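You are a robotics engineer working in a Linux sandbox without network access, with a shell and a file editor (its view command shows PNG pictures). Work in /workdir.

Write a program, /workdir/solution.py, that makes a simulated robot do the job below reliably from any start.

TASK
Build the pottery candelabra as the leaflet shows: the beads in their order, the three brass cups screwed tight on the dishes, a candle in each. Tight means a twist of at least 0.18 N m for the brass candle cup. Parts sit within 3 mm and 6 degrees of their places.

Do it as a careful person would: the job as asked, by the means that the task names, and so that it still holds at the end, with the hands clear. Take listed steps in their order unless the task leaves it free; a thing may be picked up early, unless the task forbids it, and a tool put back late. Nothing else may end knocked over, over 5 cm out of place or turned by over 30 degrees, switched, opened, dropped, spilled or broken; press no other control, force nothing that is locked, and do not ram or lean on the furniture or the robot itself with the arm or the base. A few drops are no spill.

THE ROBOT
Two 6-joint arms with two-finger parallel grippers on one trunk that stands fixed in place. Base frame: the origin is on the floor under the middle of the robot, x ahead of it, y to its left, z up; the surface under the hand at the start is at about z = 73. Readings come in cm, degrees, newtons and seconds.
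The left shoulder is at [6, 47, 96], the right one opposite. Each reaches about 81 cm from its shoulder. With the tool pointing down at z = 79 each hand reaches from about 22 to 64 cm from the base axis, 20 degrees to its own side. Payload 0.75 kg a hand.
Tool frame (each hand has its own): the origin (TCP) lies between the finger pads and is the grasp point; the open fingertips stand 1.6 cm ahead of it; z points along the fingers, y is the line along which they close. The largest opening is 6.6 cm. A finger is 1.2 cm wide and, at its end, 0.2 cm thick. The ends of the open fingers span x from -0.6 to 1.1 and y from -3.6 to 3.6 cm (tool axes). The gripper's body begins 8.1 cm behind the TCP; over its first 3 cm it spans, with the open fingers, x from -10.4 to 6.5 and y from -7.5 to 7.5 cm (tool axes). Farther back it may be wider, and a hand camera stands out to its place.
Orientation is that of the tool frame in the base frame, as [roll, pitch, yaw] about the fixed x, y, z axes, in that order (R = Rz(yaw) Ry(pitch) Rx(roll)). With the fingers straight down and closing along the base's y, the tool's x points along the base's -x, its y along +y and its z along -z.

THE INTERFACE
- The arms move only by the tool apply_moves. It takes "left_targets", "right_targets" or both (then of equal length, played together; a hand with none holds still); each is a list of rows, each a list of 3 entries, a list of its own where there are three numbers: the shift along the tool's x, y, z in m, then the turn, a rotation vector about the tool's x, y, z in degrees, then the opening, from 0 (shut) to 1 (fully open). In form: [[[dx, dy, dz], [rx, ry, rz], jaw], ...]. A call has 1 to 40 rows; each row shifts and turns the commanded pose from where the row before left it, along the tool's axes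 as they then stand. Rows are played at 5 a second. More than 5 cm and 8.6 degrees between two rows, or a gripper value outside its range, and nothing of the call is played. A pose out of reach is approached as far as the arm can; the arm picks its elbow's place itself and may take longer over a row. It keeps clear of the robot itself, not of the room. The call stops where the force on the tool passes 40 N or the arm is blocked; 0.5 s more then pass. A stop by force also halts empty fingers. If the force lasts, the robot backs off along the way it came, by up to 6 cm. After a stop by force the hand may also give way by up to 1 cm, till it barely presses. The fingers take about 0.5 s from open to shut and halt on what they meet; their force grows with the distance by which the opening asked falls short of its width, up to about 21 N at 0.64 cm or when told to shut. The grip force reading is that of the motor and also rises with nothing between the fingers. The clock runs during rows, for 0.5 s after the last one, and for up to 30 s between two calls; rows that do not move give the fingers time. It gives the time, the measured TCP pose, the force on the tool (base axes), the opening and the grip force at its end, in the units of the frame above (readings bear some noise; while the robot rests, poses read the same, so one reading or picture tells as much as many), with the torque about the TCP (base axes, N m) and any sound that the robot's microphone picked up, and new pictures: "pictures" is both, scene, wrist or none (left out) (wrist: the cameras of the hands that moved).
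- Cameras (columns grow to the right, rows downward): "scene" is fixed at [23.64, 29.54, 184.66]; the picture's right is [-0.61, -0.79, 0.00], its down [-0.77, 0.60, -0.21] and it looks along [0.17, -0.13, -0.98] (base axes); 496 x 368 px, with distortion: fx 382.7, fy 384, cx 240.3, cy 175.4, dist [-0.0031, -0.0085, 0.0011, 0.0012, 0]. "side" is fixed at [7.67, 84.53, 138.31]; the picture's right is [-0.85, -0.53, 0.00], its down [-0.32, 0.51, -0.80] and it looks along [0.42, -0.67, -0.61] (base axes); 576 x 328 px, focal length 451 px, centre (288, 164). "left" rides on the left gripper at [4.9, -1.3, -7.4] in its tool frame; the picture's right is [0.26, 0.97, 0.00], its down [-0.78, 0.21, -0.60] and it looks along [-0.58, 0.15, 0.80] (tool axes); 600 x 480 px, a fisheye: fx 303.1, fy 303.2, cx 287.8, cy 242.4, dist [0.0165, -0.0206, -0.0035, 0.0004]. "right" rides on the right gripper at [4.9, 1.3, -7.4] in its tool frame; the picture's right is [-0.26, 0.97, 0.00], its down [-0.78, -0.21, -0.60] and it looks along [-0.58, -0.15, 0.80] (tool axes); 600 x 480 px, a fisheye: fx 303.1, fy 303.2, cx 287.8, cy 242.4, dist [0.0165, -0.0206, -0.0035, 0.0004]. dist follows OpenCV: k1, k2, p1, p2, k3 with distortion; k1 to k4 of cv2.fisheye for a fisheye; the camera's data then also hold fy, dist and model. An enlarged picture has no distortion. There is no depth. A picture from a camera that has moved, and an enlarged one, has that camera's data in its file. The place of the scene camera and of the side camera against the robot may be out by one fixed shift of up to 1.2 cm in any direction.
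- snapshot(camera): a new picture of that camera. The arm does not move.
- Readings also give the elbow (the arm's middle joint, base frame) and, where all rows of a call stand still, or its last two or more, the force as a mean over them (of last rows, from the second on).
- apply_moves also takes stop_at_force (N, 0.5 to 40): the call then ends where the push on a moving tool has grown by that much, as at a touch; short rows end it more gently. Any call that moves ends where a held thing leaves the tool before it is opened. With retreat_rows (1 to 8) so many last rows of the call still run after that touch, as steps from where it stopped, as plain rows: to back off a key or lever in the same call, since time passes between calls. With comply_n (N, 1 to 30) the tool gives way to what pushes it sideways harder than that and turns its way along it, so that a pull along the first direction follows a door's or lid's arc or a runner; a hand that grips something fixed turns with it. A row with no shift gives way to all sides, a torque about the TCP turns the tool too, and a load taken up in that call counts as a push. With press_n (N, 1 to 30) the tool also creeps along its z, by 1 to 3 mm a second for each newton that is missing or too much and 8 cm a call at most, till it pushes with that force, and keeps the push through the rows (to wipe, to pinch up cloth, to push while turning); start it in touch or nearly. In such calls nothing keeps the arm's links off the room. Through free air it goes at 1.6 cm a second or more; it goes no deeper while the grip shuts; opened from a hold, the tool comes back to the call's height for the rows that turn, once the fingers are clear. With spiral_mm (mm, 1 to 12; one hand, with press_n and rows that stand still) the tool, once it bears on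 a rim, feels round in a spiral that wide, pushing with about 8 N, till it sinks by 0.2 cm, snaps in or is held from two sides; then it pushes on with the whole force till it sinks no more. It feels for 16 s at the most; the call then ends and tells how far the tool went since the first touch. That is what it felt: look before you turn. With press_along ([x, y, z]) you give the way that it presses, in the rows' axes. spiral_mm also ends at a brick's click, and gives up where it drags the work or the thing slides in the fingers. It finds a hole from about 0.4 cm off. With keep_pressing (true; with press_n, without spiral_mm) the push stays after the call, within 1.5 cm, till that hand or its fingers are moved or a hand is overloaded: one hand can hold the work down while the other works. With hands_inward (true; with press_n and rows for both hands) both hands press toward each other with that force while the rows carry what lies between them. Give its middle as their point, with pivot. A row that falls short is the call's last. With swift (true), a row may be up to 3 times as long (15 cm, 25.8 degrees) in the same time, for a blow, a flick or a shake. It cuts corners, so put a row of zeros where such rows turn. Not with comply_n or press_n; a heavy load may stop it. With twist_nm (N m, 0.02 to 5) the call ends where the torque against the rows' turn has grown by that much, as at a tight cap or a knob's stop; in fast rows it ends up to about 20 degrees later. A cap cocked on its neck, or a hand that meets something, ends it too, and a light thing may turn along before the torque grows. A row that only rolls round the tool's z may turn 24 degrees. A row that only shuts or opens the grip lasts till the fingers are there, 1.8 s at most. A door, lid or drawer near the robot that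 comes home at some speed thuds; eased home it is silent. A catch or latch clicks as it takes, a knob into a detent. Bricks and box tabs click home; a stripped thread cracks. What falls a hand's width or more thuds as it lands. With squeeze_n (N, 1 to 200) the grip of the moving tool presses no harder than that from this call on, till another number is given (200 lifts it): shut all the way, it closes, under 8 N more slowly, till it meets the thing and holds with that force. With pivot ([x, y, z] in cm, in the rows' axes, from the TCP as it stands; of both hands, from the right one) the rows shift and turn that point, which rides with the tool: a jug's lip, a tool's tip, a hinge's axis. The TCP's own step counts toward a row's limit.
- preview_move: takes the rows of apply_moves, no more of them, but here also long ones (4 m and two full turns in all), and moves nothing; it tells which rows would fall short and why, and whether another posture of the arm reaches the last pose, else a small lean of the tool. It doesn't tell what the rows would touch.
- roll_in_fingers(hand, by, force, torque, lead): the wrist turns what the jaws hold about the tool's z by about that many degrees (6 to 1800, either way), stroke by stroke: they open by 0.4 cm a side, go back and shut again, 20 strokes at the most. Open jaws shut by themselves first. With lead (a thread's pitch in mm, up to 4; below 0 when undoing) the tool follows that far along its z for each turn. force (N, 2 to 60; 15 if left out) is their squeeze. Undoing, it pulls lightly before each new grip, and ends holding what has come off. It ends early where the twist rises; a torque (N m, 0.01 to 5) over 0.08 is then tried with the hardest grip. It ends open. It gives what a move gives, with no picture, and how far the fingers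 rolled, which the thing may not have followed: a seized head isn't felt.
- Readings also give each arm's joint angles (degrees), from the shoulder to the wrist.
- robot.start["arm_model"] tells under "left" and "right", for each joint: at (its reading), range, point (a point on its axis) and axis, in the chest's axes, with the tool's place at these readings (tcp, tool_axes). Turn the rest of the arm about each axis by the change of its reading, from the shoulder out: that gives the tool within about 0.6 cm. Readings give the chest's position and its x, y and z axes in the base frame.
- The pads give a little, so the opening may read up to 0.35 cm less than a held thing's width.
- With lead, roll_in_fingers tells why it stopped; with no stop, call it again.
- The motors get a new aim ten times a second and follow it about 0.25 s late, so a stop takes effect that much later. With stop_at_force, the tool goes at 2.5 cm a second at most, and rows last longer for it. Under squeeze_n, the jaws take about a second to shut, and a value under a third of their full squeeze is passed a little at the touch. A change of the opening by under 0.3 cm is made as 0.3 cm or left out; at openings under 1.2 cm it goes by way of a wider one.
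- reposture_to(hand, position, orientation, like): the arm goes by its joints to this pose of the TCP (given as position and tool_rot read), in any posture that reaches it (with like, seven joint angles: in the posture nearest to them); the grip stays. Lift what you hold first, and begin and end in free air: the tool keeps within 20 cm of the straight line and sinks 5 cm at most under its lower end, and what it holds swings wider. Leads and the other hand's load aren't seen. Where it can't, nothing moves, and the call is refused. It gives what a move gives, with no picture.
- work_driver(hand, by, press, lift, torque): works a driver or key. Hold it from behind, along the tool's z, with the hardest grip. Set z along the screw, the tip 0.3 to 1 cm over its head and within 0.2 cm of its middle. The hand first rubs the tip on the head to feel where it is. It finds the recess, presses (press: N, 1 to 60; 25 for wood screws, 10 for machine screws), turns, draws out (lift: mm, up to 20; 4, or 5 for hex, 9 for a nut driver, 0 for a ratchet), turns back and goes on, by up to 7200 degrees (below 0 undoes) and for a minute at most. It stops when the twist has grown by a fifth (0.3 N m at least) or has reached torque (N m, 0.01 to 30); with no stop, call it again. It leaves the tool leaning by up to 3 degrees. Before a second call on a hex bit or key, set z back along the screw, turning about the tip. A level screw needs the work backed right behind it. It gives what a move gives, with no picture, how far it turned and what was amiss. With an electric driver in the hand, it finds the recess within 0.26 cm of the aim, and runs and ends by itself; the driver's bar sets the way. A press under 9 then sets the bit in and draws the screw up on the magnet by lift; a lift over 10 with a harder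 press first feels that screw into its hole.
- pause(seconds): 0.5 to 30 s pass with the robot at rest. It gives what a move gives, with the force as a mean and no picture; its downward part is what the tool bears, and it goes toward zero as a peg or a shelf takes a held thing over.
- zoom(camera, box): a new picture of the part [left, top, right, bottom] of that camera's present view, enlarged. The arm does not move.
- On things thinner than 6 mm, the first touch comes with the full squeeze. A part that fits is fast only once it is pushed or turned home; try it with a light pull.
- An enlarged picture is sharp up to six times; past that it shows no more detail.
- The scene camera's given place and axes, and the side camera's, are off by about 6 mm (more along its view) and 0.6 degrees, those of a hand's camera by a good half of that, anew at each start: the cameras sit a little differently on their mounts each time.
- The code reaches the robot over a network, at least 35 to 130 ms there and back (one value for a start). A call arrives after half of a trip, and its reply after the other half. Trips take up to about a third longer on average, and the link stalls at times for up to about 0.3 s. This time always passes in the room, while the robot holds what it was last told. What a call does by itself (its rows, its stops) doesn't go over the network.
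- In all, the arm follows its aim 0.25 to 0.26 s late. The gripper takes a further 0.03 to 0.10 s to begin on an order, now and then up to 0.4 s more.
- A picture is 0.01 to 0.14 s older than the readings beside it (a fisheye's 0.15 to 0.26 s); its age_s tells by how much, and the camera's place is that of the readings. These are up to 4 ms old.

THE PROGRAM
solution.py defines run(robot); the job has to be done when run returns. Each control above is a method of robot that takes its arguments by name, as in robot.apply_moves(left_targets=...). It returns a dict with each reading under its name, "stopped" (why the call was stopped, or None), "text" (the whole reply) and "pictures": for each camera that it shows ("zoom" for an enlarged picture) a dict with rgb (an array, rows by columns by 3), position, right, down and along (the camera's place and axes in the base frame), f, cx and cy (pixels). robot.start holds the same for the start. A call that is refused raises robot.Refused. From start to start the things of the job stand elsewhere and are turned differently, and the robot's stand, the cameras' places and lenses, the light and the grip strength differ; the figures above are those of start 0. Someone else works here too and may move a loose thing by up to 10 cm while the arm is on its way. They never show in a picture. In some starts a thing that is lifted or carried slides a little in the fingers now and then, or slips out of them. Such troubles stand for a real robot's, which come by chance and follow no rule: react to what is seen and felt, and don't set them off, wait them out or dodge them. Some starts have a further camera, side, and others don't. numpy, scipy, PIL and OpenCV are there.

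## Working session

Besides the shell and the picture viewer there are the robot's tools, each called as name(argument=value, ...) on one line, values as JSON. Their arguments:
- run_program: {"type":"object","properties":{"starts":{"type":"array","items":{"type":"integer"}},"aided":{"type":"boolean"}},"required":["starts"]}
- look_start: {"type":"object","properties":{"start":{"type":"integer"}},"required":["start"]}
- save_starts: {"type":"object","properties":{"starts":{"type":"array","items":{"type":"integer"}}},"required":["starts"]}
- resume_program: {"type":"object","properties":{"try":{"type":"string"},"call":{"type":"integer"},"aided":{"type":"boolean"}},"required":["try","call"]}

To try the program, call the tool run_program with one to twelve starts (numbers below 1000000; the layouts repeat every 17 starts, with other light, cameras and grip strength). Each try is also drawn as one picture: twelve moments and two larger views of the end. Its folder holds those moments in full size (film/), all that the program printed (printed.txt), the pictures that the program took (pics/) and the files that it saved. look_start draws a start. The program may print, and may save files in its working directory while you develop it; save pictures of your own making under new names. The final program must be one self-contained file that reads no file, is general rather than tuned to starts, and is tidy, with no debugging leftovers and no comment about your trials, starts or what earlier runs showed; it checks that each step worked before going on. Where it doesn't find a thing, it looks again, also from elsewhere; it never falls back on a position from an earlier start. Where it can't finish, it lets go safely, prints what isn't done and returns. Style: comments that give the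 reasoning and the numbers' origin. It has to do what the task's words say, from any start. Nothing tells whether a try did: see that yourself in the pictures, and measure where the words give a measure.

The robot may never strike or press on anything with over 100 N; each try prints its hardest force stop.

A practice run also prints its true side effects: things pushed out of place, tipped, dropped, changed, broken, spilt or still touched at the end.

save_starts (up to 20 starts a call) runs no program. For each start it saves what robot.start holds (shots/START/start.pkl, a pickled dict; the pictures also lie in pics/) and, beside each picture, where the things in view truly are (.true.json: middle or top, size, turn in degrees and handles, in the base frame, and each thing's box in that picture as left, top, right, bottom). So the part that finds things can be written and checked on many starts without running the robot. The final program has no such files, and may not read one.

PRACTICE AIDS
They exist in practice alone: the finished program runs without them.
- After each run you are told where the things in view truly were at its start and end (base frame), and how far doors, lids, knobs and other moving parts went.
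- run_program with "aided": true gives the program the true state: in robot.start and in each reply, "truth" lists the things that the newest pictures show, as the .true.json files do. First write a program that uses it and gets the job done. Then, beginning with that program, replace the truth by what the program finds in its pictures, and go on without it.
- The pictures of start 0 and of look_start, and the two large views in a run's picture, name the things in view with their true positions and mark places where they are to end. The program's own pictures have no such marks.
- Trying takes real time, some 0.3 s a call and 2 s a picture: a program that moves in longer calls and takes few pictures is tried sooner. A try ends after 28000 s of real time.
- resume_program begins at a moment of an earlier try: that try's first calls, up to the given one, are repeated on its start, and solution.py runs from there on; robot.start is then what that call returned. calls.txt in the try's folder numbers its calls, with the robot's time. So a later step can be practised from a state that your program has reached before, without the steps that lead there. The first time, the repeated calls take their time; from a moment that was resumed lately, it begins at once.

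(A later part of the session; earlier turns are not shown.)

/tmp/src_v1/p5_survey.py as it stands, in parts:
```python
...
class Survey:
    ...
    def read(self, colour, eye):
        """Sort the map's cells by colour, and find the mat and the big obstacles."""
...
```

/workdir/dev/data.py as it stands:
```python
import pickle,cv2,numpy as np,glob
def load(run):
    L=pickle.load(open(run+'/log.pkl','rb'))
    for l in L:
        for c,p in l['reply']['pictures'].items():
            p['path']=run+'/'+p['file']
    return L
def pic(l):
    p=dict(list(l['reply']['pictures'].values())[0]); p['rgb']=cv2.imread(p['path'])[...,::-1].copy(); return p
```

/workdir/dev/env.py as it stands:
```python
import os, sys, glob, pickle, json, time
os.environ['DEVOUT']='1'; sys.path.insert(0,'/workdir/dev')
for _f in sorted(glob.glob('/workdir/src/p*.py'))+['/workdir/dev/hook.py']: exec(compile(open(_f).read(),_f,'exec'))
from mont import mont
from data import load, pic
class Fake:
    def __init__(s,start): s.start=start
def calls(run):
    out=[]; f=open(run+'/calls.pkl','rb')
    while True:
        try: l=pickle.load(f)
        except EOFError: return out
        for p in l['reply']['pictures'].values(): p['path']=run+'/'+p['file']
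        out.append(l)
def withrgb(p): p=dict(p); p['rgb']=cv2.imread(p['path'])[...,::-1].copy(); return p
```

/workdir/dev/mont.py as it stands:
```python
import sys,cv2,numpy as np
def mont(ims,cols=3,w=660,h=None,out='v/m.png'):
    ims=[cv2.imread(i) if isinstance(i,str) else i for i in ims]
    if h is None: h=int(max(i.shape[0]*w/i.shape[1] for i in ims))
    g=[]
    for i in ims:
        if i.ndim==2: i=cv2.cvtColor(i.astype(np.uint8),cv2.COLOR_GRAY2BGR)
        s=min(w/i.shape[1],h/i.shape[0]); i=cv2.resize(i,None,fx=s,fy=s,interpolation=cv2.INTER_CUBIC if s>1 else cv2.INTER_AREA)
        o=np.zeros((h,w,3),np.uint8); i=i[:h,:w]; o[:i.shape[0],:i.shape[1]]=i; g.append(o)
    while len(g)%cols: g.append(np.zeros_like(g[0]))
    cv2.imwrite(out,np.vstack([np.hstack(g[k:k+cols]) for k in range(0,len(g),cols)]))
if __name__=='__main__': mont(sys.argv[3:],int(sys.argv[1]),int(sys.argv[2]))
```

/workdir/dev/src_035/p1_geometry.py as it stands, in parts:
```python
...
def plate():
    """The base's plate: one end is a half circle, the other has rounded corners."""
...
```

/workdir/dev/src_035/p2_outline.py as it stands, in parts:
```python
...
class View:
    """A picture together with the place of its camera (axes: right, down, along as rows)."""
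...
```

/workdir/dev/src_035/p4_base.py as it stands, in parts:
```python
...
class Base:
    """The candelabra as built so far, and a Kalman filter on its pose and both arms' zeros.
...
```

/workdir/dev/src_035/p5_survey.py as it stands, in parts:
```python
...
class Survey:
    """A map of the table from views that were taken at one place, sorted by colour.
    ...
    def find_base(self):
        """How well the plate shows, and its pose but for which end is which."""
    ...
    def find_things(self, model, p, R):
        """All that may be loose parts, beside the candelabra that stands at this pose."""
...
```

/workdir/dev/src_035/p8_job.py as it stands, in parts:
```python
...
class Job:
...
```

```bash
cd /workdir && cat dev/hook.py | head -90; cat > dev/t52.py <<'EOF'
exec(open('/workdir/dev/env.py').read())
import sys
def tiles_of(run, first):
    out=[]
    for k in range(9):
        n=f'{run}/pics/{first+k:03d}_zoom'
        j=json.load(open(n+'.json')); j['rgb']=cv2.imread(n+'.png')[...,::-1].copy()
        out.append(View(j,np.array(j['position']),np.array([j[k] for k in ('right','down','along')])))
    return out
def firsts(run):
    ns=sorted(int(os.path.basename(f)[:-9]) for f in glob.glob(run+'/pics/*_zoom.png'))
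    return ns[::9]
if __name__=='__main__':
    run='runs/036_start6812'
    ims=[]
    for f in firsts(run):
        s=Survey(tiles_of(run,f)); sc,p,R=s.find_base()
        b=Base([],p,R) if False else None
        model=[(plate(),np.zeros(3))] if False else None
        print(f,round(sc,2),p.round(1))
        class A: pass
        rob=Fake(pickle.load(open('shots/0/start.pkl','rb'))); job=Job(rob); base=Base(job.arms,p,R)
        if f>400: base.stacks=[['diamond','ball','disc','dish'],['ball','disc','barrel','dish'],['diamond','ball','disc','dish']]
        for t in s.find_things(base.model(),p,R):
            if t.kind=='cup' or t.score<0.6: print('   ',t.kind,t.p.round(1),round(t.score,2),t.R[:,2].round(1))
EOF
python dev/t52.py
```

```text
import pickle as _pickle, time as _time, os as _os
np.set_printoptions(precision=2, suppress=True, linewidth=200)
_LOG = []; _N = [0]; _T = [0.0]; _F = []
def debug(*a):
    if not _F: _F.append(open('debug.txt', 'w') if _os.environ.get('DEVOUT') is None else __import__('sys').stdout)
    print('[%d %.0fs]' % (_N[0], _T[0]), *a, file=_F[0], flush=True)
def overlay(view, *fits):
    im = view.rgb[..., ::-1].copy(); im[view.mask > 0] = im[view.mask > 0] * 0.6 + 30
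    for f in fits:
        for q, g in zip(getattr(f, 'pixels', []), getattr(f, 'found', [])):
            cv2.circle(im, (int(q[0] * 16), int(q[1] * 16)), 11, (0, 255, 0) if g > .35 else (255, 0, 255), -1, cv2.LINE_AA, 4)
    return im
def show(tag, view, *fits):
    if _os.environ.get('DEVOUT') is None: cv2.imwrite('ov_%04d_%s.jpg' % (_N[0], tag), overlay(view, *fits), [1, 92])
def show_survey(S, room):
    if _os.environ.get('DEVOUT') is not None: return
    im = S.colour[..., ::-1].astype(np.uint8).copy()
    for m, c in ((S.mat, (255, 255, 0)), (S.cloth, (0, 255, 255)), (S.leaflet, (255, 0, 255))): cv2.drawContours(im, cv2.findContours(m, cv2.RETR_LIST, cv2.CHAIN_APPROX_NONE)[0], -1, c, 1)
    for t in room.things:
        r, c = S.shown_at(t.p - room.shift).astype(int); cv2.putText(im, '%s %.2f' % (t.kind[:4], t.score), (int(c) - 20, int(r) - 12), 0, .4, (255, 255, 255), 1, cv2.LINE_AA); cv2.circle(im, (int(c), int(r)), 2, (0, 255, 0), -1)
    cv2.imwrite('ov_%04d_survey.jpg' % _N[0], im, [1, 92])
class Log:
    def __init__(s, robot): s.r = robot; s.start = robot.start; s.Refused = robot.Refused; s.f = open('calls.pkl', 'wb'); _pickle.dump(dict(call='start', args={}, reply=s.strip(robot.start)), s.f)
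    def strip(s, r):
        d = {a: b for a, b in r.items() if a != 'pictures'}
        d['pictures'] = {c: {a: b for a, b in p.items() if a != 'rgb'} for c, p in r.get('pictures', {}).items()}
        for c, p in r.get('pictures', {}).items():
            fn = 'im_%04d_%s.png' % (_N[0], c); cv2.imwrite(fn, p['rgb'][..., ::-1]); d['pictures'][c]['file'] = fn
        return d
    def __getattr__(s, name):
        f = getattr(s.r, name)
        def g(**k):
            t = _time.time(); r = f(**k); _N[0] += 1; _T[0] = r.get('time_s', _T[0])
            _pickle.dump(dict(call=name, args=k, reply=s.strip(r), wall=_time.time() - t), s.f); s.f.flush()
            return r
        return g
import io as _io, base64 as _b64, zlib as _zlib
class _P(_pickle.Pickler):
    def persistent_id(s, o):
        if isinstance(o, Log): return ('robot', 0)
        if isinstance(o, type) and globals().get(o.__name__) is o: return ('class', o.__name__)
        if isinstance(o, Turned):
            for k, v in SHAPES.items():
                if v is o: return ('shape', k)
        if isinstance(o, (View, Fit)): return ('none', 0)
        if isinstance(o, np.ndarray) and o.nbytes > 1e6: return ('maps', np.packbits(o < 0))
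def _maps(k):
    class S: pass
    S.regions = tuple(np.moveaxis(np.unpackbits(k).reshape(MAP_SIZE + (3,)), -1, 0))
    return Room(S, [], None).maps
def checkpoint(state):
    with open('state_%04d.pkl' % _N[0], 'wb') as f: _P(f).dump(state)
    debug('checkpoint')
def restore(blob, robot):
    class U(_pickle.Unpickler):
        def persistent_load(s, i): return {'robot': lambda k: robot, 'class': lambda k: globals()[k], 'shape': lambda k: SHAPES[k], 'none': lambda k: None, 'maps': _maps}[i[0]](i[1])
    return U(_io.BytesIO(_zlib.decompress(_b64.b64decode(blob)))).load()Traceback (most recent call last):
  File "/workdir/dev/t52.py", line 17, in <module>
    s=Survey(tiles_of(run,f)); sc,p,R=s.find_base()
             ~~~~~~~~^^^^^^^
  File "/workdir/dev/t52.py", line 7, in tiles_of
    j=json.load(open(n+'.json')); j['rgb']=cv2.imread(n+'.png')[...,::-1].copy()
                ~~~~^^^^^^^^^^^
FileNotFoundError: [Errno 2] No such file or directory: 'runs/036_start6812/pics/009_zoom.json'
```

```bash
cd /workdir && ls runs/036_start6812/pics/*_zoom.png | awk -F/ '{print $4}' | tr '\n' ' '; sed -i 's/def tiles_of(run, first):/def tiles_of(run, ns):/; s/for k in range(9):/for k in ns:/; s/{first+k:03d}/{k:03d}/; s/return ns\[::9\]/return [ns[i:i+9] for i in range(0,len(ns),9)]/; s/if f>400/if f[0]>400/' dev/t52.py; python dev/t52.py
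```

```text
003_zoom.png 004_zoom.png 005_zoom.png 006_zoom.png 007_zoom.png 008_zoom.png 010_zoom.png 011_zoom.png 012_zoom.png 045_zoom.png 046_zoom.png 047_zoom.png 048_zoom.png 049_zoom.png 050_zoom.png 051_zoom.png 052_zoom.png 053_zoom.png 106_zoom.png 107_zoom.png 108_zoom.png 109_zoom.png 110_zoom.png 111_zoom.png 112_zoom.png 113_zoom.png 114_zoom.png 487_zoom.png 488_zoom.png 489_zoom.png 490_zoom.png 491_zoom.png 492_zoom.png 493_zoom.png 494_zoom.png 495_zoom.png 568_zoom.png 569_zoom.png 570_zoom.png 571_zoom.png 572_zoom.png 573_zoom.png 574_zoom.png 575_zoom.png 576_zoom.png 582_zoom.png 583_zoom.png 584_zoom.png 585_zoom.png 586_zoom.png 587_zoom.png 588_zoom.png 589_zoom.png 590_zoom.png [0 0s] base in map 0.87 138
[3, 4, 5, 6, 7, 8, 10, 11, 12] 0.87 [41.1  3.5 75. ]
    cup [ 65.1 -38.7  74.3] 0.85 [-0. -1.  0.]
    cup [ 54.  -14.   75.3] 0.81 [0. 0. 1.]
    cup [72.9 27.5 75.4] 0.78 [0. 0. 1.]
    cup [ 29.7 -58.3  74.4] 0.44 [ 0.  1. -0.]
[0 0s] base in map 0.85 132
[45, 46, 47, 48, 49, 50, 51, 52, 53] 0.85 [32.7 -0.5 74.8]
    cup [ 65.1 -38.7  74.3] 0.86 [-0.1 -1.   0. ]
    cup [73.  27.5 75.3] 0.82 [0. 0. 1.]
    cup [ 54.  -14.   75.3] 0.81 [0. 0. 1.]
    cup [ 30.  -58.4  74. ] 0.43 [0. 0. 1.]
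[0 0s] base in map 0.81 129
[106, 107, 108, 109, 110, 111, 112, 113, 114] 0.81 [33.1 -0.5 74.8]
    cup [ 65.1 -38.7  74.3] 0.84 [-0.1 -1.   0. ]
    cup [73.  27.5 75.3] 0.84 [0. 0. 1.]
    cup [ 54.  -14.   75.3] 0.81 [0. 0. 1.]
    cup [ 30.  -58.5  74. ] 0.43 [0. 0. 1.]
[0 0s] base in map 0.66 129
[487, 488, 489, 490, 491, 492, 493, 494, 495] 0.66 [33.1 -0.9 74.8]
    cup [ 65.1 -38.7  74.3] 0.85 [-0.1 -1.   0. ]
    cup [ 54.  -14.   75.3] 0.81 [0. 0. 1.]
    cup [ 29.9 -58.1  74.4] 0.41 [ 0.3 -1.   0. ]
[0 0s] base in map 0.67 129
[568, 569, 570, 571, 572, 573, 574, 575, 576] 0.67 [32.7 -0.1 74.8]
    cup [ 65.1 -38.7  74.3] 0.86 [-0. -1.  0.]
    cup [ 30.  -58.4  74. ] 0.42 [0. 0. 1.]
[0 0s] base in map 0.67 129
[582, 583, 584, 585, 586, 587, 588, 589, 590] 0.67 [32.7 -0.1 74.8]
    cup [ 65.1 -38.7  74.3] 0.86 [-0.1 -1.   0. ]
    cup [ 29.9 -58.   74.8] 0.42 [0. 0. 1.]
```

```bash
cd /workdir && sed -n '/^class Plan:/,/^class Planner/p' solution.py; nproc; cat > dev/t53.py <<'EOF'
exec(open('/workdir/dev/t52.py').read().split("if __name__")[0])
from multiprocessing import Pool
debug=lambda *a: None
NEED=dict(diamond=2,ball=3,disc=3,barrel=1,dish=3,cup=3,candle=3)
start0=pickle.load(open('shots/0/start.pkl','rb'))
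def one(run):
    try:
        f=firsts(run)[0]
        s=Survey(tiles_of(run,f)); sc,p,R=s.find_base()
        job=Job(Fake(start0)); base=Base(job.arms,p,R)
        return run,[(t.kind,t.p,t.score) for t in s.find_things(base.model(),p,R)]
    except Exception as e:
        return run,repr(e)
if __name__=='__main__':
    runs=[r for r in sorted(glob.glob('runs/0[23]*')) if r[5:8]>='024' and len(glob.glob(r+'/pics/*_zoom.png'))>=9 and r[5:8] not in('026','028','032','033','034')]
    with Pool(4) as P: res=P.map(one,runs)
    pickle.dump(res,open('/tmp/t53.pkl','wb'))
    for run,ts in res:
        if isinstance(ts,str): print(run,ts); continue
        low,extra,miss=[],[],[]
        for k,n in NEED.items():
            s=sorted([t for t in ts if t[0]==k],key=lambda t:-t[2])
            low+=[f'{k} {t[2]:.2f}' for t in s[:n] if t[2]<0.68]
            extra+=[f'{k} {t[2]:.2f} {t[1][:2].round()}' for t in s[n:]]
            if len(s)<n: miss.append(k)
        if low or extra or miss: print(run[5:],'low',low,'extra',extra,'miss',miss)
    print(len(res))
EOF
time OMP_NUM_THREADS=1 python dev/t53.py
```

```text
class Plan:
    """A pose at which an arm has a part in its fingers, and how awkward that is."""

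    def __init__(self, cost, arm, held, p, R, thing=None):
        self.cost, self.arm, self.held, self.p, self.R, self.thing = cost, arm, held, p, R, thing
        self.tightness = cost        # the share of the cost that comes from this pose alone

    @property
    def possible(self):
        return self.cost < NO_WAY / 2


def cheapest(plans):
    return min(plans, key=lambda plan: plan.cost, default=Plan(NO_WAY, None, None, None, None))


class Planner:
2
024_start207 low ['cup 0.61'] extra [] miss []
024_start213 low [] extra ['cup 0.45 [ 25. -58.]'] miss []
024_start215 low ['cup 0.63'] extra [] miss []
024_start216 low ['dish 0.66'] extra ['candle 0.47 [ 56. -81.]'] miss []
024_start220 low ['dish 0.68', 'candle 0.67', 'candle 0.53'] extra [] miss []
025_start208 low ['barrel 0.67'] extra [] miss []
025_start209 low ['diamond 0.57', 'candle 0.67', 'candle 0.63', 'candle 0.60'] extra [] miss []
025_start210 low ['diamond 0.60', 'cup 0.67'] extra ['cup 0.52 [ 26. -55.]'] miss []
025_start211 low ['candle 0.62'] extra [] miss []
025_start218 low ['dish 0.68'] extra [] miss []
025_start222 low ['diamond 0.62'] extra [] miss []
025_start223 low ['disc 0.65', 'cup 0.59', 'candle 0.66', 'candle 0.66', 'candle 0.64'] extra [] miss []
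025_start229 low ['candle 0.67', 'candle 0.64'] extra [] miss []
025_start233 low [] extra ['cup 0.53 [ 30. -59.]'] miss []
025_start238 low [] extra ['cup 0.42 [ 26. -53.]'] miss []
027_start258 low ['cup 0.63'] extra [] miss []
027_start260 low ['diamond 0.60'] extra [] miss []
027_start261 low [] extra ['dish 0.41 [67. 75.]'] miss []
027_start262 low ['diamond 0.63', 'candle 0.58'] extra [] miss []
027_start264 low ['disc 0.62', 'candle 0.67', 'candle 0.65', 'candle 0.63'] extra [] miss []
027_start266 low ['diamond 0.64'] extra [] miss []
027_start267 low ['dish 0.66'] extra [] miss []
027_start269 low ['cup 0.45', 'candle 0.68', 'candle 0.65', 'candle 0.61'] extra ['candle 0.57 [50. -8.]'] miss []
027_start270 low ['ball 0.64', 'candle 0.67', 'candle 0.62', 'candle 0.61'] extra [] miss []
029_start264 low ['disc 0.62', 'candle 0.67', 'candle 0.64', 'candle 0.63'] extra [] miss []
029_start307 low ['diamond 0.68'] extra [] miss []
029_start309 low [] extra ['cup 0.47 [ 25. -64.]'] miss []
029_start310 low ['cup 0.64', 'candle 0.67'] extra [] miss []
029_start311 low [] extra ['cup 0.41 [ 31. -49.]'] miss []
029_start312 low ['candle 0.62'] extra [] miss []
029_start313 low ['diamond 0.66', 'disc 0.67', 'disc 0.67', 'cup 0.60', 'cup 0.55', 'candle 0.65', 'candle 0.65'] extra ['candle 0.43 [ 26. -76.]'] miss []
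029_start320 low ['disc 0.65', 'disc 0.64', 'cup 0.60', 'candle 0.64', 'candle 0.64', 'candle 0.62'] extra ['cup 0.42 [ 41. -74.]'] miss []
030_start4098 low ['diamond 0.62'] extra [] miss []
030_start4099 low [] extra ['cup 0.47 [ 27. -64.]'] miss []
030_start4106 low [] extra ['candle 0.47 [ 56. -81.]'] miss []
030_start4109 low ['cup 0.65'] extra ['cup 0.51 [ 30. -58.]', 'cup 0.42 [ 23. -58.]', 'cup 0.41 [ 30. -60.]', 'cup 0.40 [ 27. -58.]'] miss []
030_start4110 low ['cup 0.68', 'cup 0.61', 'candle 0.68'] extra [] miss []
030_start4112 low ['cup 0.66'] extra [] miss []
035_start5101 low ['diamond 0.64'] extra ['cup 0.49 [ 26. -62.]'] miss []
035_start5102 low ['cup 0.63'] extra ['cup 0.51 [ 26. -62.]', 'cup 0.40 [ 26. -68.]'] miss []
035_start5104 low [] extra ['cup 0.51 [ 24. -51.]'] miss []
035_start5105 low ['diamond 0.60'] extra [] miss []
035_start5106 low ['diamond 0.65'] extra [] miss []
035_start5107 low ['diamond 0.57', 'disc 0.66', 'disc 0.64', 'candle 0.68', 'candle 0.65', 'candle 0.59'] extra [] miss []
035_start5112 low ['barrel 0.64'] extra [] miss []
036_start6801 low ['diamond 0.67'] extra [] miss []
036_start6803 low ['cup 0.64', 'candle 0.67', 'candle 0.66'] extra ['cup 0.46 [ 27. -64.]'] miss []
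036_start6804 low ['candle 0.67'] extra [] miss []
036_start6809 low [] extra ['cup 0.42 [ 25. -60.]'] miss []
036_start6810 low ['disc 0.63', 'cup 0.63', 'candle 0.67', 'candle 0.65'] extra [] miss []
036_start6812 low ['dish 0.67'] extra ['cup 0.44 [ 30. -58.]'] miss []
036_start6813 low ['cup 0.58'] extra [] miss []
036_start6814 low ['cup 0.67'] extra [] miss []
036_start6815 low ['diamond 0.62', 'candle 0.68'] extra [] miss []
83
real	6m4.731s
user	11m44.235s
sys	0m6.092s
```

```bash
cd /workdir; sed -n '/^class Arm/,/^class Base/p' solution.py
```

```text
class Arm:
    """One arm.  Its poses and joint angles are the true ones: the readings plus `zero`."""

    def __init__(self, robot, side):
        self.robot, self.side = robot, side
        self.sign = -1 if side == 'left' else 1
        self.shoulder = (np.array(robot.start['chest position'])
                         + robot.start['arm_model'][side]['point'][1])
        self.zero = np.zeros(6)
        self.way = np.zeros(6)       # the way that each joint last went, from -1 to 1
        self.bias = np.zeros(6)      # the lag that the last free move showed beyond the model's
        self.jaw = 1.0
        self.parked = self.calibrated = self.camera_known = False
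        self.held = None             # the Thing in the fingers, its pose in the tool's frame
        self.note(robot.start)
        self.lose_aim()
        p, R = self.forward(self.read)
        picture = robot.start['pictures'][side]
        self.eye = (picture['position'] - p) @ R                     # the camera on the tool
        self.axes = np.array([picture[k] for k in ('right', 'down', 'along')]) @ R

    # ---- kinematics, for one pose or many

    def links(self, q):
        """The joints' axes, a point on each, and the tool's pose."""
        q = np.asarray(q, float)
        R = np.broadcast_to(np.eye(3), q.shape[:-1] + (3, 3))
        p = np.broadcast_to(self.shoulder, q.shape[:-1] + (3,))
        axes, points = [], []
        for j, (axis, link) in enumerate(((2, 0 * UP), (1, UPPER_ARM), (1, FOREARM * UP),
                                          (2, 0 * UP), (1, 0 * UP), (2, HAND * UP))):
            sign = self.sign if axis == 2 else 1
            axes.append(sign * R[..., axis])
            points.append(p)
            R = R @ about(axis, sign * q[..., j])
            p = p + R @ link
        return np.stack(axes, -2), np.stack(points, -2), p, R

    def forward(self, q):
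        return self.links(q)[2:]

    def inverse(self, p, R):
        """Joint angles with the elbow up; a pose out of reach gives a straight elbow."""
        wrist = p - HAND * R[..., 2] - self.shoulder
        upper, offset = norm(UPPER_ARM), np.arctan2(UPPER_ARM[0], UPPER_ARM[2])
        bend = np.arccos(np.clip((norm(wrist) ** 2 - upper ** 2 - FOREARM ** 2)
                                 / (2 * upper * FOREARM), -1, 1))
        tip = (np.arctan2(norm(wrist[..., :2]), wrist[..., 2])
               - np.arctan2(FOREARM * np.sin(bend), upper + FOREARM * np.cos(bend)))
        bearing = np.arctan2(wrist[..., 1], wrist[..., 0])
        forearm = about(2, np.degrees(bearing)) @ about(1, np.degrees(tip + bend))
        M = np.swapaxes(forearm, -1, -2) @ R
        return np.degrees(np.stack([
            self.sign * bearing, tip - offset, bend + offset,
            self.sign * np.arctan2(M[..., 1, 2], M[..., 0, 2]),
            np.arccos(np.clip(M[..., 2, 2], -1, 1)),
            self.sign * np.arctan2(M[..., 2, 1], -M[..., 2, 0])], -1))

    def spare(self, p, R):
        """How far within reach a pose is, in cm or in units of 5 degrees; below 0 if out."""
        q = self.inverse(p, R) - self.zero
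        return np.minimum(LONGEST - norm(p - HAND * R[..., 2] - self.shoulder),
                          np.minimum(q - LOWEST, HIGHEST - q).min(-1) / 5)

    def jacobian(self, q, point):
        """Shift of a point riding on the tool, and the tool's turn, per degree of each joint."""
        axes, points, _, _ = self.links(q)
        return np.c_[np.radians(np.cross(axes, point - points)), axes].T

    def bearing(self, point):
        return np.degrees(np.arctan2(*(point - self.shoulder)[1::-1]))

    # ---- readings

    def note(self, reply):
        roll, pitch, yaw = reply[self.side + '_tool_rot']
        self.read = self.inverse(np.array(reply[self.side + '_position']),
                                 about(2, yaw) @ about(1, pitch) @ about(0, roll))
        self.opening = reply[self.side + '_finger_gap']
        self.reply = reply
        return reply

    @property
    def q(self):
        return self.read + self.zero

    @property
    def pose(self):
        return self.forward(self.q)

    def picture(self):
        """The hand camera's picture that came with the last move, or else a new one."""
        return (self.reply.get('pictures', {}).pop(self.side, None)
                or self.robot.snapshot(camera=self.side)['pictures'][self.side])

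    def view(self, picture=None):
        """What the hand's camera sees, with the fingers masked."""
        p, R = self.pose
        view = View(picture or self.picture(), p + R @ self.eye, self.axes @ R.T)
        view.cover(fingers(self.opening, FINGER[:3]), p, R)
        view.cover(fingers(self.opening, FINGER[2:]), p, R, grow=10)
        return view

    def find_camera(self, pictures):
        """Correct the camera's place on the tool by where the open fingers show in it."""
        tips, given = fingers(FULL_OPENING, FINGER[:2]), (np.zeros(3), np.eye(3))
        roots, fits = fingers(FULL_OPENING, ((-1.9, -2, 2, 0, 2.2),) + FINGER[2:]), []
        for picture in pictures:
            # The cameras sit some 0.35 cm and 0.35 degrees off, so five times that is searched.
            view = View(picture, self.eye, self.axes)
            places = [p for depth in np.linspace(-0.2, 0.2, 11)
                      for p in search(view, tips, -depth * self.eye, np.eye(3), 90)]
            lit = view.mask
            for p in places:
                view.mask = lit | view.region(roots, p, np.eye(3), 4)    # their shape is rough
                fits.append(Fit(view, tips, (p, np.eye(3)), belief(1.5, 0.3),
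                                (6, 4, 3, 2, 1.5, 1.5), given, 0.1))
        fit = best(fits)
        if fit.score < 0.75:
            raise Trouble(f'the {self.side} fingers do not show in their camera')
        self.eye, self.axes = (self.eye - fit.p) @ fit.R, self.axes @ fit.R
        self.camera_known = True

    # ---- motion

    def lag_at(self, q, way):
        """By how much the aim has to lead the joints when they go this way."""
        axes, points, _, R = self.links(q)
        # The weights of upper arm, forearm and hand, on a lever of 30 cm.
        centres = ((0.8, points[1:3].mean(0), 1), (0.7, points[2:4].mean(0), 2),
                   (1.0, points[4] + 8 * R[:, 2], 5))
        load = sum(weight * (np.cross(centre - points, UP) * axes).sum(1) * (np.arange(6) <= last)
                   for weight, centre, last in centres) / 30
        return SAG * load + (FRICTION + LOADED_FRICTION * np.abs(load)) * way + self.bias

    def lose_aim(self):
        """At the start and after a stop, the commanded angles can only be guessed."""
        self.way = np.zeros(6)
        self.aim, self.aim_known = self.read + self.lag_at(self.q, 0), False

    def jump(self, q):
        """Go to q by the robot's own planning.  This also makes the aim known again."""
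        self.bias, self.way = np.zeros(6), np.zeros(6)
        aim = q - self.zero + self.lag_at(q, 0)
        p, R = self.forward(aim)
        orientation = np.degrees([np.arctan2(R[2, 1], R[2, 2]), -np.arcsin(R[2, 0]),
                                  np.arctan2(R[1, 0], R[0, 0])])
        self.note(self.robot.reposture_to(hand=self.side, position=p.tolist(),
                                          orientation=orientation.tolist(),
                                          like=np.insert(aim, 2, 0).tolist()))
        self.aim, self.aim_known = aim, True

    def play(self, rows, picture=False, **options):
        """Send rows to the robot.  Falling short is trouble, as is a stop not asked for."""
        while rows:
            now, rows = rows[:MOST_ROWS], rows[MOST_ROWS:]
            reply = self.note(self.robot.apply_moves(
                pictures='wrist' if picture and not rows else 'none',
                **{self.side + '_targets': now}, **options))
            if reply['stopped']:
                self.lose_aim()
                if 'left the tool' in reply['stopped']:
                    self.held = None
                if 'twist_nm' in options and 'torque' in reply['stopped']:
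                    break
                raise Trouble(reply['stopped'].split(';')[0])
            if 'hand out of reach' in reply['text']:
                self.lose_aim()
                raise Trouble(f'the {self.side} hand could not go all the way')
        return reply

    def follow(self, path, picture=False, rest=0, free=True):
        """Go through these joint angles, about one row each.

        The aim leads each joint by its lag.  What is left over at the end of a `free` move,
        one that ends in touch with nothing, is added to that lead.
        """
        rows, last = [], self.q
        for q in path:
            self.way = np.clip(self.way + (q - last) / 0.04, -1, 1)
            last, goal = q, q - self.zero + self.lag_at(q, self.way)
            rows += self.rows(self.aim, goal)
            self.aim = goal
        # A fisheye's picture is up to 0.26 s old, so the hand rests for two rows before it.
        self.play(rows + [[[0, 0, 0], [0, 0, 0], self.jaw]] * max(rest, 2 * picture), picture)
        if free:
            self.bias = np.clip(self.bias + last - self.q, -1.5, 1.5)
            self.aim_known &= np.abs(self.bias).max() < 1.5

    def rows(self, start, end):
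        """Rows for apply_moves that take the aim from one set of joint angles to another."""
        for count in range(1, 200):
            p, R = self.forward(np.linspace(start, end, count + 1))
            shifts = [R[i].T @ (p[i + 1] - p[i]) for i in range(count)]
            turns = [turn_vector(R[i].T @ R[i + 1]) for i in range(count)]
            if norm(shifts).max() < ROW_SHIFT and norm(turns).max() < ROW_TURN:
                break
        return [[(s / 100).tolist(), t.tolist(), self.jaw] for s, t in zip(shifts, turns)]

    def line(self, start, end):
        """Joint angles along the straight way between two poses."""
        (p0, R0), (p1, R1) = start, end
        twist = turn_vector(R1 @ R0.T)
        t = np.linspace(0, 1, int(norm(p1 - p0) + norm(twist) / 3) + 2)
        turns = np.array([turn(twist * k) for k in t])
        return self.inverse(p0 + (p1 - p0) * t[:, None], turns @ R0)

    def glide(self, path, pace=4.0, **options):
        """Follow a close-set joint path at `pace` cm a row, easing in and out against swinging."""
        p, R = self.forward(path)
        turns = np.degrees(norm(np.diff(R, axis=0).reshape(-1, 9))) / np.sqrt(2)
        way = np.r_[0, np.cumsum(np.maximum(norm(np.diff(p, axis=0)) / pace, turns / 7.5) + 1e-6)]
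        count = int(way[-1]) + 1 + (2 if pace > 1 else 0)
        steps = np.minimum(np.minimum(np.arange(count), np.arange(count)[::-1]) * 0.35 + 0.3, 1)
        marks = np.cumsum(steps) / steps.sum() * way[-1]
        self.follow(np.array([np.interp(marks, way, joint) for joint in path.T]).T, **options)

    def move(self, p, R=None, pace=2.0, **options):
        """Go straight to a pose; without R the tool keeps its direction."""
        path = self.line(self.pose, (p, self.pose[1] if R is None else R))
        if np.abs(np.diff(path, axis=0)).max() > 40:
            raise Trouble(f'the {self.side} wrist would have to flip over')
        self.glide(path, pace, **options)

    def miss(self, point, goal):
        """The way from a point given in the tool's frame to a goal."""
        p, R = self.pose
        return goal - p - R @ point

    def steer(self, point, goal, axis, step, free=True):
        """Take a step along `axis`, and edge a point of the tool toward the line through `goal`.

        The wrist does the edging: the big joints stick and overshoot when they are reversed.
        """
        p, R = self.pose
        sideways = frame(axis)[:, :2].T
        joints = np.array([[0.05, 0, 0, 0, 0, 0], [0, 0, 0, 0, 0.5, 0],
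                           [0, 0, 0, 1, 0, -np.cos(np.radians(self.q[4]))]]).T
        J = sideways @ self.jacobian(self.q, p + R @ point)[:3] @ joints
        edge = J.T @ np.linalg.solve(J @ J.T + 0.02 ** 2 * np.eye(2),
                                     sideways @ self.miss(point, goal))
        self.follow([self.inverse(p + step * axis, R) + 0.7 * joints @ edge], free=free)

    def settle(self, point, goal, axis, within):
        """Bring a point of the tool onto the line through `goal` along `axis`."""
        for _ in range(4):
            if norm(across(self.miss(point, goal), axis)) > within:
                self.steer(point, goal, axis, 0)

    def thread(self, point, goal, axis, depth):
        """Lower a point of the tool through `goal` to this depth.  Tells whether it got there."""
        last, held_up = np.inf, 0
        for _ in range(24):
            miss = self.miss(point, goal)
            height, off = -miss @ axis, norm(across(miss, axis))
            stuck, last = last - height < 0.08, height
            held_up += stuck
            if height < -depth or held_up > 7 or off > 0.9:
                break
            # A step of 0.4 cm pushes with some 6 N; much more would swing a part in the fingers.
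            # Caught on a chamfer, it is edged round in a small circle until it slips in.
            aside = 0.25 * (stuck and held_up > 1) * frame(axis) @ about(2, 135 * held_up)[:, 0]
            self.steer(point, goal + aside, axis, -0.25 - stuck * (0.08 + 0.03 * held_up),
                       free=height > 0.4)
        return height < -depth and off < 0.45

    def grip(self, opening):
        """Set the fingers' opening and give them time to get there."""
        self.jaw = min(opening / FULL_OPENING, 1.0)
        self.follow([], rest=3, free=False)

    def release(self, opening):
        """Let go, taking the strain off the joints so that the hand doesn't spring away."""
        self.way = np.zeros(6)
        self.follow([self.q], free=False)
        self.held = None
        self.grip(opening)

    def roll(self, by, pace, **options):
        """Turn the last joint alone, clockwise as the tool looks, at `pace` degrees a row.

        Returns the torque against that turn afterwards, in N m.
        """
        count = int(abs(by) / pace) + 1
        self.aim = self.aim + np.eye(6)[5] * self.sign * by
        self.play([[[0, 0, 0], [0, 0, by / count], self.jaw]] * count, **options)
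        return -self.forward(self.read)[1][:, 2] @ self.reply[self.side + '_moment']


# ------------------------------------------------------------------ the base, and arm calibration

class Base:
```

```bash
cd /workdir && cat dev/tw1.py | head -50; cat dev/mk.sh; cat dev/exp_common.py; grep -n "DEV" src/p8_job.py | head -40; awk '$2>=640 && $2<=1000' runs/036_start6803/calls.txt | awk '{printf "%s:%s%s ", $1,$2,($4=="apply_moves"?"":substr($4,1,1))} END {print ""}' | fold -w 220
```

```text
import numpy as np, pickle
def run(robot):
    LOG=[]; S=dict(jaw=0.56,tag='')
    def rec(r):
        LOG.append((S['tag'], r['left_joint angles'][6], r['left_moment'][2], r['left_finger_gap'], r['left_grasp_force'], r['left_position'][2], r['left_tool_rot'][2], r['stopped'])); return r
    def go(deg, pace=3, n=1, **k):
        c=int(abs(deg)/pace)+1
        r=rec(robot.apply_moves(left_targets=[[[0,0,0],[0,0,deg/c],S['jaw']]]*c, pictures='none', **k))
        m=[r['left_moment'][2]]
        for _ in range(n-1): m.append(rec(robot.pause(seconds=0.5))['left_moment'][2])
        return np.mean(m)
    def grip(j, sq=None):
        S['jaw']=j; k={} if sq is None else dict(squeeze_n=sq)
        t=S['tag']; S['tag']='grip'
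        rec(robot.apply_moves(left_targets=[[[0,0,0],[0,0,0],j]]*6, pictures='none', **k)); S['tag']=t
    def q6(): return -LOG[-1][1]
    def wind(to):
        grip(0.56); t=S['tag']; S['tag']='wind'; go(to-q6(), 24); S['tag']=t
    def undo(tag):
        grip(0.56); grip(0,200); S['tag']=tag+' undo'
        for _ in range(30): go(-0.5,n=3)
        for _ in range(15): go(-1.5,n=3)
        S['tag']='free'; go(-15)
    def save(): pickle.dump(LOG,open('log.pkl','wb'))
    grip(0,200); S['tag']='free'; go(215,12); print(LOG[-1])
    wind(-60); grip(0,200)
    for target in (0.21,0.30):
        S['tag']='cal%.2f tighten'%target
        for _ in range(120):
            if go(0.7,n=3)>target: break
        undo('cal%.2f'%target); save(); wind(-60); grip(0,200)
    for rep in range(2):
        for name in ('steps','sweep','slow'):
            wind(-60+7*rep); grip(0,20); S['tag']='%s%d tighten'%(name,rep)
            go(100,12,twist_nm=0.12)
            if name=='steps':
                for _ in range(16): go(2.5)
            elif name=='sweep': go(40,12)
            else: go(40,1)
            undo('%s%d'%(name,rep)); save()
    grip(0.56)
#!/bin/bash
# mk.sh [experiment.py [state.pkl]]
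cd /workdir
cat src/p*.py dev/hook.py > solution.py
[ -n "$2" ] && python -c "import sys,zlib,base64;print('STATE=%r'%base64.b64encode(zlib.compress(open('$2','rb').read())))" >> solution.py
[ -n "$1" ] && cat $1 >> solution.py
python -m py_compile solution.py
NAMES={'diamond':'diamond','ball':'ball','barrel':'barrel','disc':'disc','dish':'drip','candle':'beeswax'}
def lean_for(arm,p,lo=0,spare=.8):
    for l in range(lo,60):
        if LONGEST-norm(p-HAND*leaning(arm.bearing(p),l)[:,2]-arm.shoulder)>spare: return l
def park(arm):
    p=np.array([11,-arm.sign*20,103.]); arm.jump(arm.inverse(p,leaning(arm.bearing(p),0)))
def travel(arm,p,R,high=94,**k):
    p0,R0=arm.pose; way=[]
    if p0[2]<high: way+=arm.line(np.r_[p0[:2],high],R0,3)
    way+=[arm.inverse(np.r_[p[:2],max(p[2],high)],R)]
    if p[2]<high: way+=arm.line(p,R,3,start=(np.r_[p[:2],high],R))
    return arm.follow(way,**k)
def calibrate(arm,base):
    pics=[]; c=base.p+3*UP
    for lean,roll in ((0,0),(5,70),(30,20),(5,-70),(20,-20)):
        while True:
            R=leaning(arm.bearing(c),lean)@about(2,roll); p=c-R@(np.array([4.9,0,-7.4])+25*np.array([-np.sin(.22),0,np.cos(.22)]))
            if arm.spare(p,R)>.3 or lean>60: break
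            lean+=2
        if lean>60: continue
        r=arm.follow([arm.inverse(p,R)],picture=True,rest=3); P=r['pictures'][arm.side]
        if not pics: arm.find_camera([P,arm.robot.start['pictures'][arm.side]])
        pics.append(P); base.sight(arm,arm.view(P))
def setup(robot,sides=('left','right')):
    arms=[Arm(robot,h) for h in ('left','right')]
    for a in arms: park(a)
    S=Survey(robot); p,R=S.find_base(); things=S.find_things(BARE_BASE,p,R)
    b=robot.snapshot(camera='scene')['truth'][0]
    if R[:,0]@about(2,b['yaw'])[:,0]<0: R=R@about(2,180)
    base=Base(arms,p,R)
    for a in arms:
        if a.side in sides: calibrate(a,base); park(a)
    for t in things: t.p[:2]+=(base.p-p)[:2]
    return arms,base,things
def pick(arm,kind,p,lean,grip=(.3,0,1.0),up=0,bearing=None):
    sh=SHAPES[kind]; R=leaning(bearing_for(arm,p,lean) if bearing is None else bearing,lean); grip=np.array(grip)
    jaw=min(1,(2*sh.radius+2.4)/6.6)
    r=travel(arm,p+up*UP-R@grip-R[:,2]*6+UP,R,jaw=jaw,picture=True,rest=3); v=arm.view(r['pictures'][arm.side])
    f=best(Fit(v,alone(sh),(q,np.eye(3)),belief([1.5,1.5,.3],2),(8,5,3,2,1.5,1.5),(p,np.eye(3)),.1) for q in search(v,alone(sh),p,np.eye(3),70,3))
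    debug('part',kind,'%.2f'%f.score,f.p-p,turn_vector(f.R)); show('part',v,f)
    goal=f.p+up*UP-R@grip
    arm.follow(arm.line(goal-R[:,2]*3,R)); arm.follow(arm.line(goal,R,1,start=(goal-R[:,2]*3,R)),learn=0)
    tp,tR=arm.pose; held=(tR.T@(f.p-tp),tR.T@f.R); debug('at grasp',tp-goal)
    r=arm.follow([],jaw=0,rest=3); debug('gap',arm.opening,r[arm.side+'_grasp_force'],arm.pose[0]-tp)
    r=arm.follow(arm.line(arm.pose[0]+5*UP),picture=True)
    return inhand(arm,kind,held,arm.view(r['pictures'][arm.side]))
def inhand(arm,kind,held,v):
    tp,tR=arm.pose; st=(tp+tR@(held[0]*[1,0,1]),tR@held[1])
    f=Fit(v,alone(SHAPES[kind]),st,belief([.3,.05,.3],[2,5,2],tR),(10,8,5,3,2,1.5,1.5),step=.1); new=(tR.T@(f.p-tp),tR.T@f.R)
    debug('inhand','%.2f'%f.score,new[0],new[0]-held[0],turn_vector(swing(held[1][:,2],new[1][:,2])),'gap',arm.opening); show('hand',v,f)
    return new
def tool_for(held,p,axis,bearing,lean):
    R=leaning(bearing,lean); R=swing(R@held[1][:,2],axis)@R
    return p-R@held[0],R
def align(arm,base,i,kind,held,lean,top=None,bearing=None):
    sh=SHAPES[kind]; top=ROD_LENGTH[i] if top is None else top
    at=lambda B,z:B[0]+B[1]@[ROD_X[i],0,z+sh.half]
    B=(base.p,base.R); b=bearing_for(arm,at(B,0),lean) if bearing is None else bearing
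    p,R=tool_for(held,at(B,top+3),B[1][:,2],b,lean)
    r=travel(arm,p-R[:,0]*0-R[:,2]*2,R,high=max(94,p[2]),picture=True,rest=3)
    for z in (1.2,.35):
        v=arm.view(r['pictures'][arm.side]); held=inhand(arm,kind,held,v); tp,tR=arm.pose; v.cover(alone(sh),tp+tR@held[0],tR@held[1])
        B=base.sight(arm,v) or B
        p,R=tool_for(held,at(B,top+z),B[1][:,2],b,lean)
        r=arm.follow(arm.line(p,R,1),picture=z>1,rest=2)
    arm.settle(p,R,held[0]-held[1][:,2]*sh.half)
    def where():
        tp,tR=arm.pose; return B[1].T@(tp+tR@(held[0]-held[1][:,2]*sh.half)-B[0])-[ROD_X[i],0,top]
    return held,(lambda z:tool_for(held,at(B,top+z),B[1][:,2],b,lean)),where
def thread(arm,base,i,kind,held,lean,drop=.25):
    sh=SHAPES[kind]; end=base.seat(i,kind)-sh.half+drop-ROD_LENGTH[i]
    for attempt in range(3):
        held,pose_at,where=align(arm,base,i,kind,held,lean)
        debug('above',where())
        r=arm.follow(arm.line(*pose_at(-.65),.35),learn=0); w=where(); debug('entered',w,r[arm.side+'_wrist_force'])
        base.loosen([.3,.3,.03,.2,.2,1.5])
        if w[2]<-.35: break
        arm.follow(arm.line(*pose_at(2),1),learn=0)
    if end<-.65: r=arm.follow(arm.line(*pose_at(end),1),learn=0); debug('down',where(),end,r[arm.side+'_wrist_force'])
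    arm.follow([],jaw=min(1,(2*sh.radius+1.2)/6.6),rest=2); base.stacks[i].append(kind)
    p,R=arm.pose; r=arm.follow(arm.line(p-R[:,2]*4+UP*2)+arm.line(np.r_[(p-R[:,2]*7)[:2],93],R,start=(p-R[:,2]*4+UP*2,R)),picture=True,rest=3); base.sight(arm,arm.view(r['pictures'][arm.side]))
def bearing_for(arm,p,lean):
    for d in sorted(range(-120,121,10),key=abs):
        b=arm.bearing(p)+d
        if min(arm.spare(p+z*UP,leaning(b,lean)) for z in (0,6,12))>1: return b
    return arm.bearing(p)
92:            debug('offset', self.room.shift, 'base', self.base.p, turn_vector(self.base.R))  #DEV
119:        debug('survey', p, ['%s %.0f %.0f %.2f%s' % (t.kind, *t.p[:2], t.score, 'L' * int(t.R[2, 2] < .5)) for t in self.room.things])  #DEV
120:        show_survey(survey, self.room)  #DEV
168:            debug('look around', ['%s %.0f %.0f %.2f' % (t.kind, *t.p[:2], t.score) for t in things])  #DEV
204:        debug('locate', thing.kind, '%.2f' % fit.plain_share()[0], 'len %.0f' % fit.length, fit.p, fit.p - thing.p, 'axis', fit.R[:, 2], np.sort([f[0] for f in fits])[::-1][:6])  #DEV
205:        show('locate', view, fit)  #DEV
206:        self.fits = fits  #DEV
234:        debug('in hand', held.kind, '%.2f' % fit.score, R.T @ (fit.p - p), R.T @ (fit.p - p0), 'turn', turn_vector(swing(held.R[:, 2], R.T @ fit.R[:, 2])), 'gap', arm.opening)  #DEV
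235:        show('hand', view, fit)  #DEV
251:        debug('top', kind, '%.2f' % fit.score, 'len %.0f' % fit.length, R.T @ (fit.p - p), 'tilt %.1f' % angle(fit.R[:, 2], axis))  #DEV
252:        show('top', view, fit)  #DEV
269:        debug('gap', arm.opening, arm.reply[arm.side + '_grasp_force'])  #DEV
281:                debug('blocker', blocker.kind)  #DEV
293:            debug('grasp', arm.side, thing.kind, thing.p, 'cost %.1f' % plan.cost, 'lean %.0f' % angle(plan.held.R[:, 2], -UP), arm.inverse(plan.p, plan.R))  #DEV
311:        debug('near %.2f' % fit.score, fit.p - thing.p - error)  #DEV
312:        show('near', view, fit)  #DEV
323:        debug('at grasp', R.T @ (thing.p - p) - plan.held.p)  #DEV
342:        debug('set down', arm.side, held.kind, point, axis, 'cost %.1f' % plan.cost)  #DEV
376:            debug('  drag left', left, 'lead', ahead - goal, arm.reply[arm.side + '_wrist_force'])  #DEV
393:            debug('mount cost %.1f' % plan.cost, 'lean %.0f' % angle(arm.held.R[:, 2], -UP), arm.inverse(plan.p, plan.R))  #DEV
432:                debug('entered', entered)  #DEV
444:            debug('down', seen[1].T @ -arm.miss(foot, mouth), '%.2f' % seat, arm.reply[arm.side + '_wrist_force'])  #DEV
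466:            q6 = arm.q[5]  #DEV
468:            debug('stroke %.2f' % twist, 'turned %.1f' % (arm.sign * (arm.q[5] - q6)), arm.pose[0], arm.reply[arm.side + '_wrist_force'], arm.opening)  #DEV
478:        debug('  steps', np.array(twists), 'reached %.3f' % reached)  #DEV
537:        debug('drag', shift, [t.kind for t in in_way], plan.arm and plan.arm.side, 'cost %.1f' % plan.cost)  #DEV
603:        debug('=====', task)  #DEV
612:                debug('TROUBLE', trouble)  #DEV
633:    robot = Log(robot)  #DEV
640:                checkpoint(job)  #DEV
328:640.6 329:641.4 330:642.9 331:644.9 332:647.8 333:648.6 334:650.1 335:651.7 336:652.6r 337:656.8 338:657.7r 339:657.8z 340:657.9z 341:658.1z 342:658.2z 343:658.4z 344:658.5z 345:658.6z 346:658.8z 347:658.9z 348:675.1
 349:684.1 350:688.1 351:689.0 352:689.8 353:690.6 354:692.1 355:694.1 356:698.6 357:702.2 358:703.3 359:704.2 360:705.0 361:705.9 362:706.7 363:707.5 364:708.4 365:709.4 366:710.3 367:711.7 368:714.4 369:720.5 370:725.3
 371:728.8 372:729.7 373:730.6 374:731.4 375:732.9 376:734.9 377:740.9 378:745.2 379:746.3 380:747.2 381:748.0 382:748.9 383:749.7 384:750.6 385:751.5 386:752.3 387:753.2 388:754.6 389:757.3 390:764.9 391:765.8r 392:770.
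3 393:775.0 394:775.9 395:776.7 396:777.6 397:779.0 398:781.1 399:786.0 400:788.5 401:789.7 402:790.5 403:791.4 404:792.2 405:793.0 406:793.9 407:794.7 408:795.6 409:804.2 410:805.6 411:808.7 412:809.7 413:812.5 414:813.
3 415:814.1 416:815.0 417:815.8 418:817.7 419:818.5 420:824.0 421:825.5 422:828.5 423:829.6 424:830.8 425:831.7 426:832.5 427:834.0 428:834.8 429:843.4 430:844.9 431:847.9 432:849.0 433:850.4 434:851.8 435:852.7 436:858.
2 437:859.0 438:859.9 439:860.7 440:861.5 441:862.4 442:863.2 443:864.2 444:865.0 445:865.9 446:866.7 447:867.5 448:868.5 449:869.3 450:870.2 451:871.0 452:871.9 453:873.1 454:876.3 455:877.4 456:878.7 457:879.5 458:880.
4 459:881.8 460:882.7 461:883.5 462:884.4 463:885.2 464:886.0 465:886.9 466:887.7 467:888.7 468:889.5 469:890.3 470:891.2 471:892.0 472:892.9 473:893.7 474:894.6 475:895.4 476:896.2 477:897.9 478:900.5 479:903.1 480:904.
0r 481:908.2 482:909.1r 483:913.7 484:918.6 485:919.5 486:920.4 487:921.2 488:922.6 489:924.7 490:928.8 491:930.7 492:931.6 493:933.0 494:935.3 495:939.5 496:940.4r 497:943.6 498:948.5 499:949.4 500:950.3 501:951.1 502:9
52.6 503:954.6 504:960.4 505:962.3 506:963.5 507:964.3 508:965.2 509:966.0 510:966.9 511:967.7 512:968.5 513:969.4 514:975.2 515:976.7 516:979.7 517:980.8 518:983.4 519:984.2 520:985.1 521:985.9 522:986.8 523:988.2 524:9
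89.1 525:998.1 526:999.5 
```

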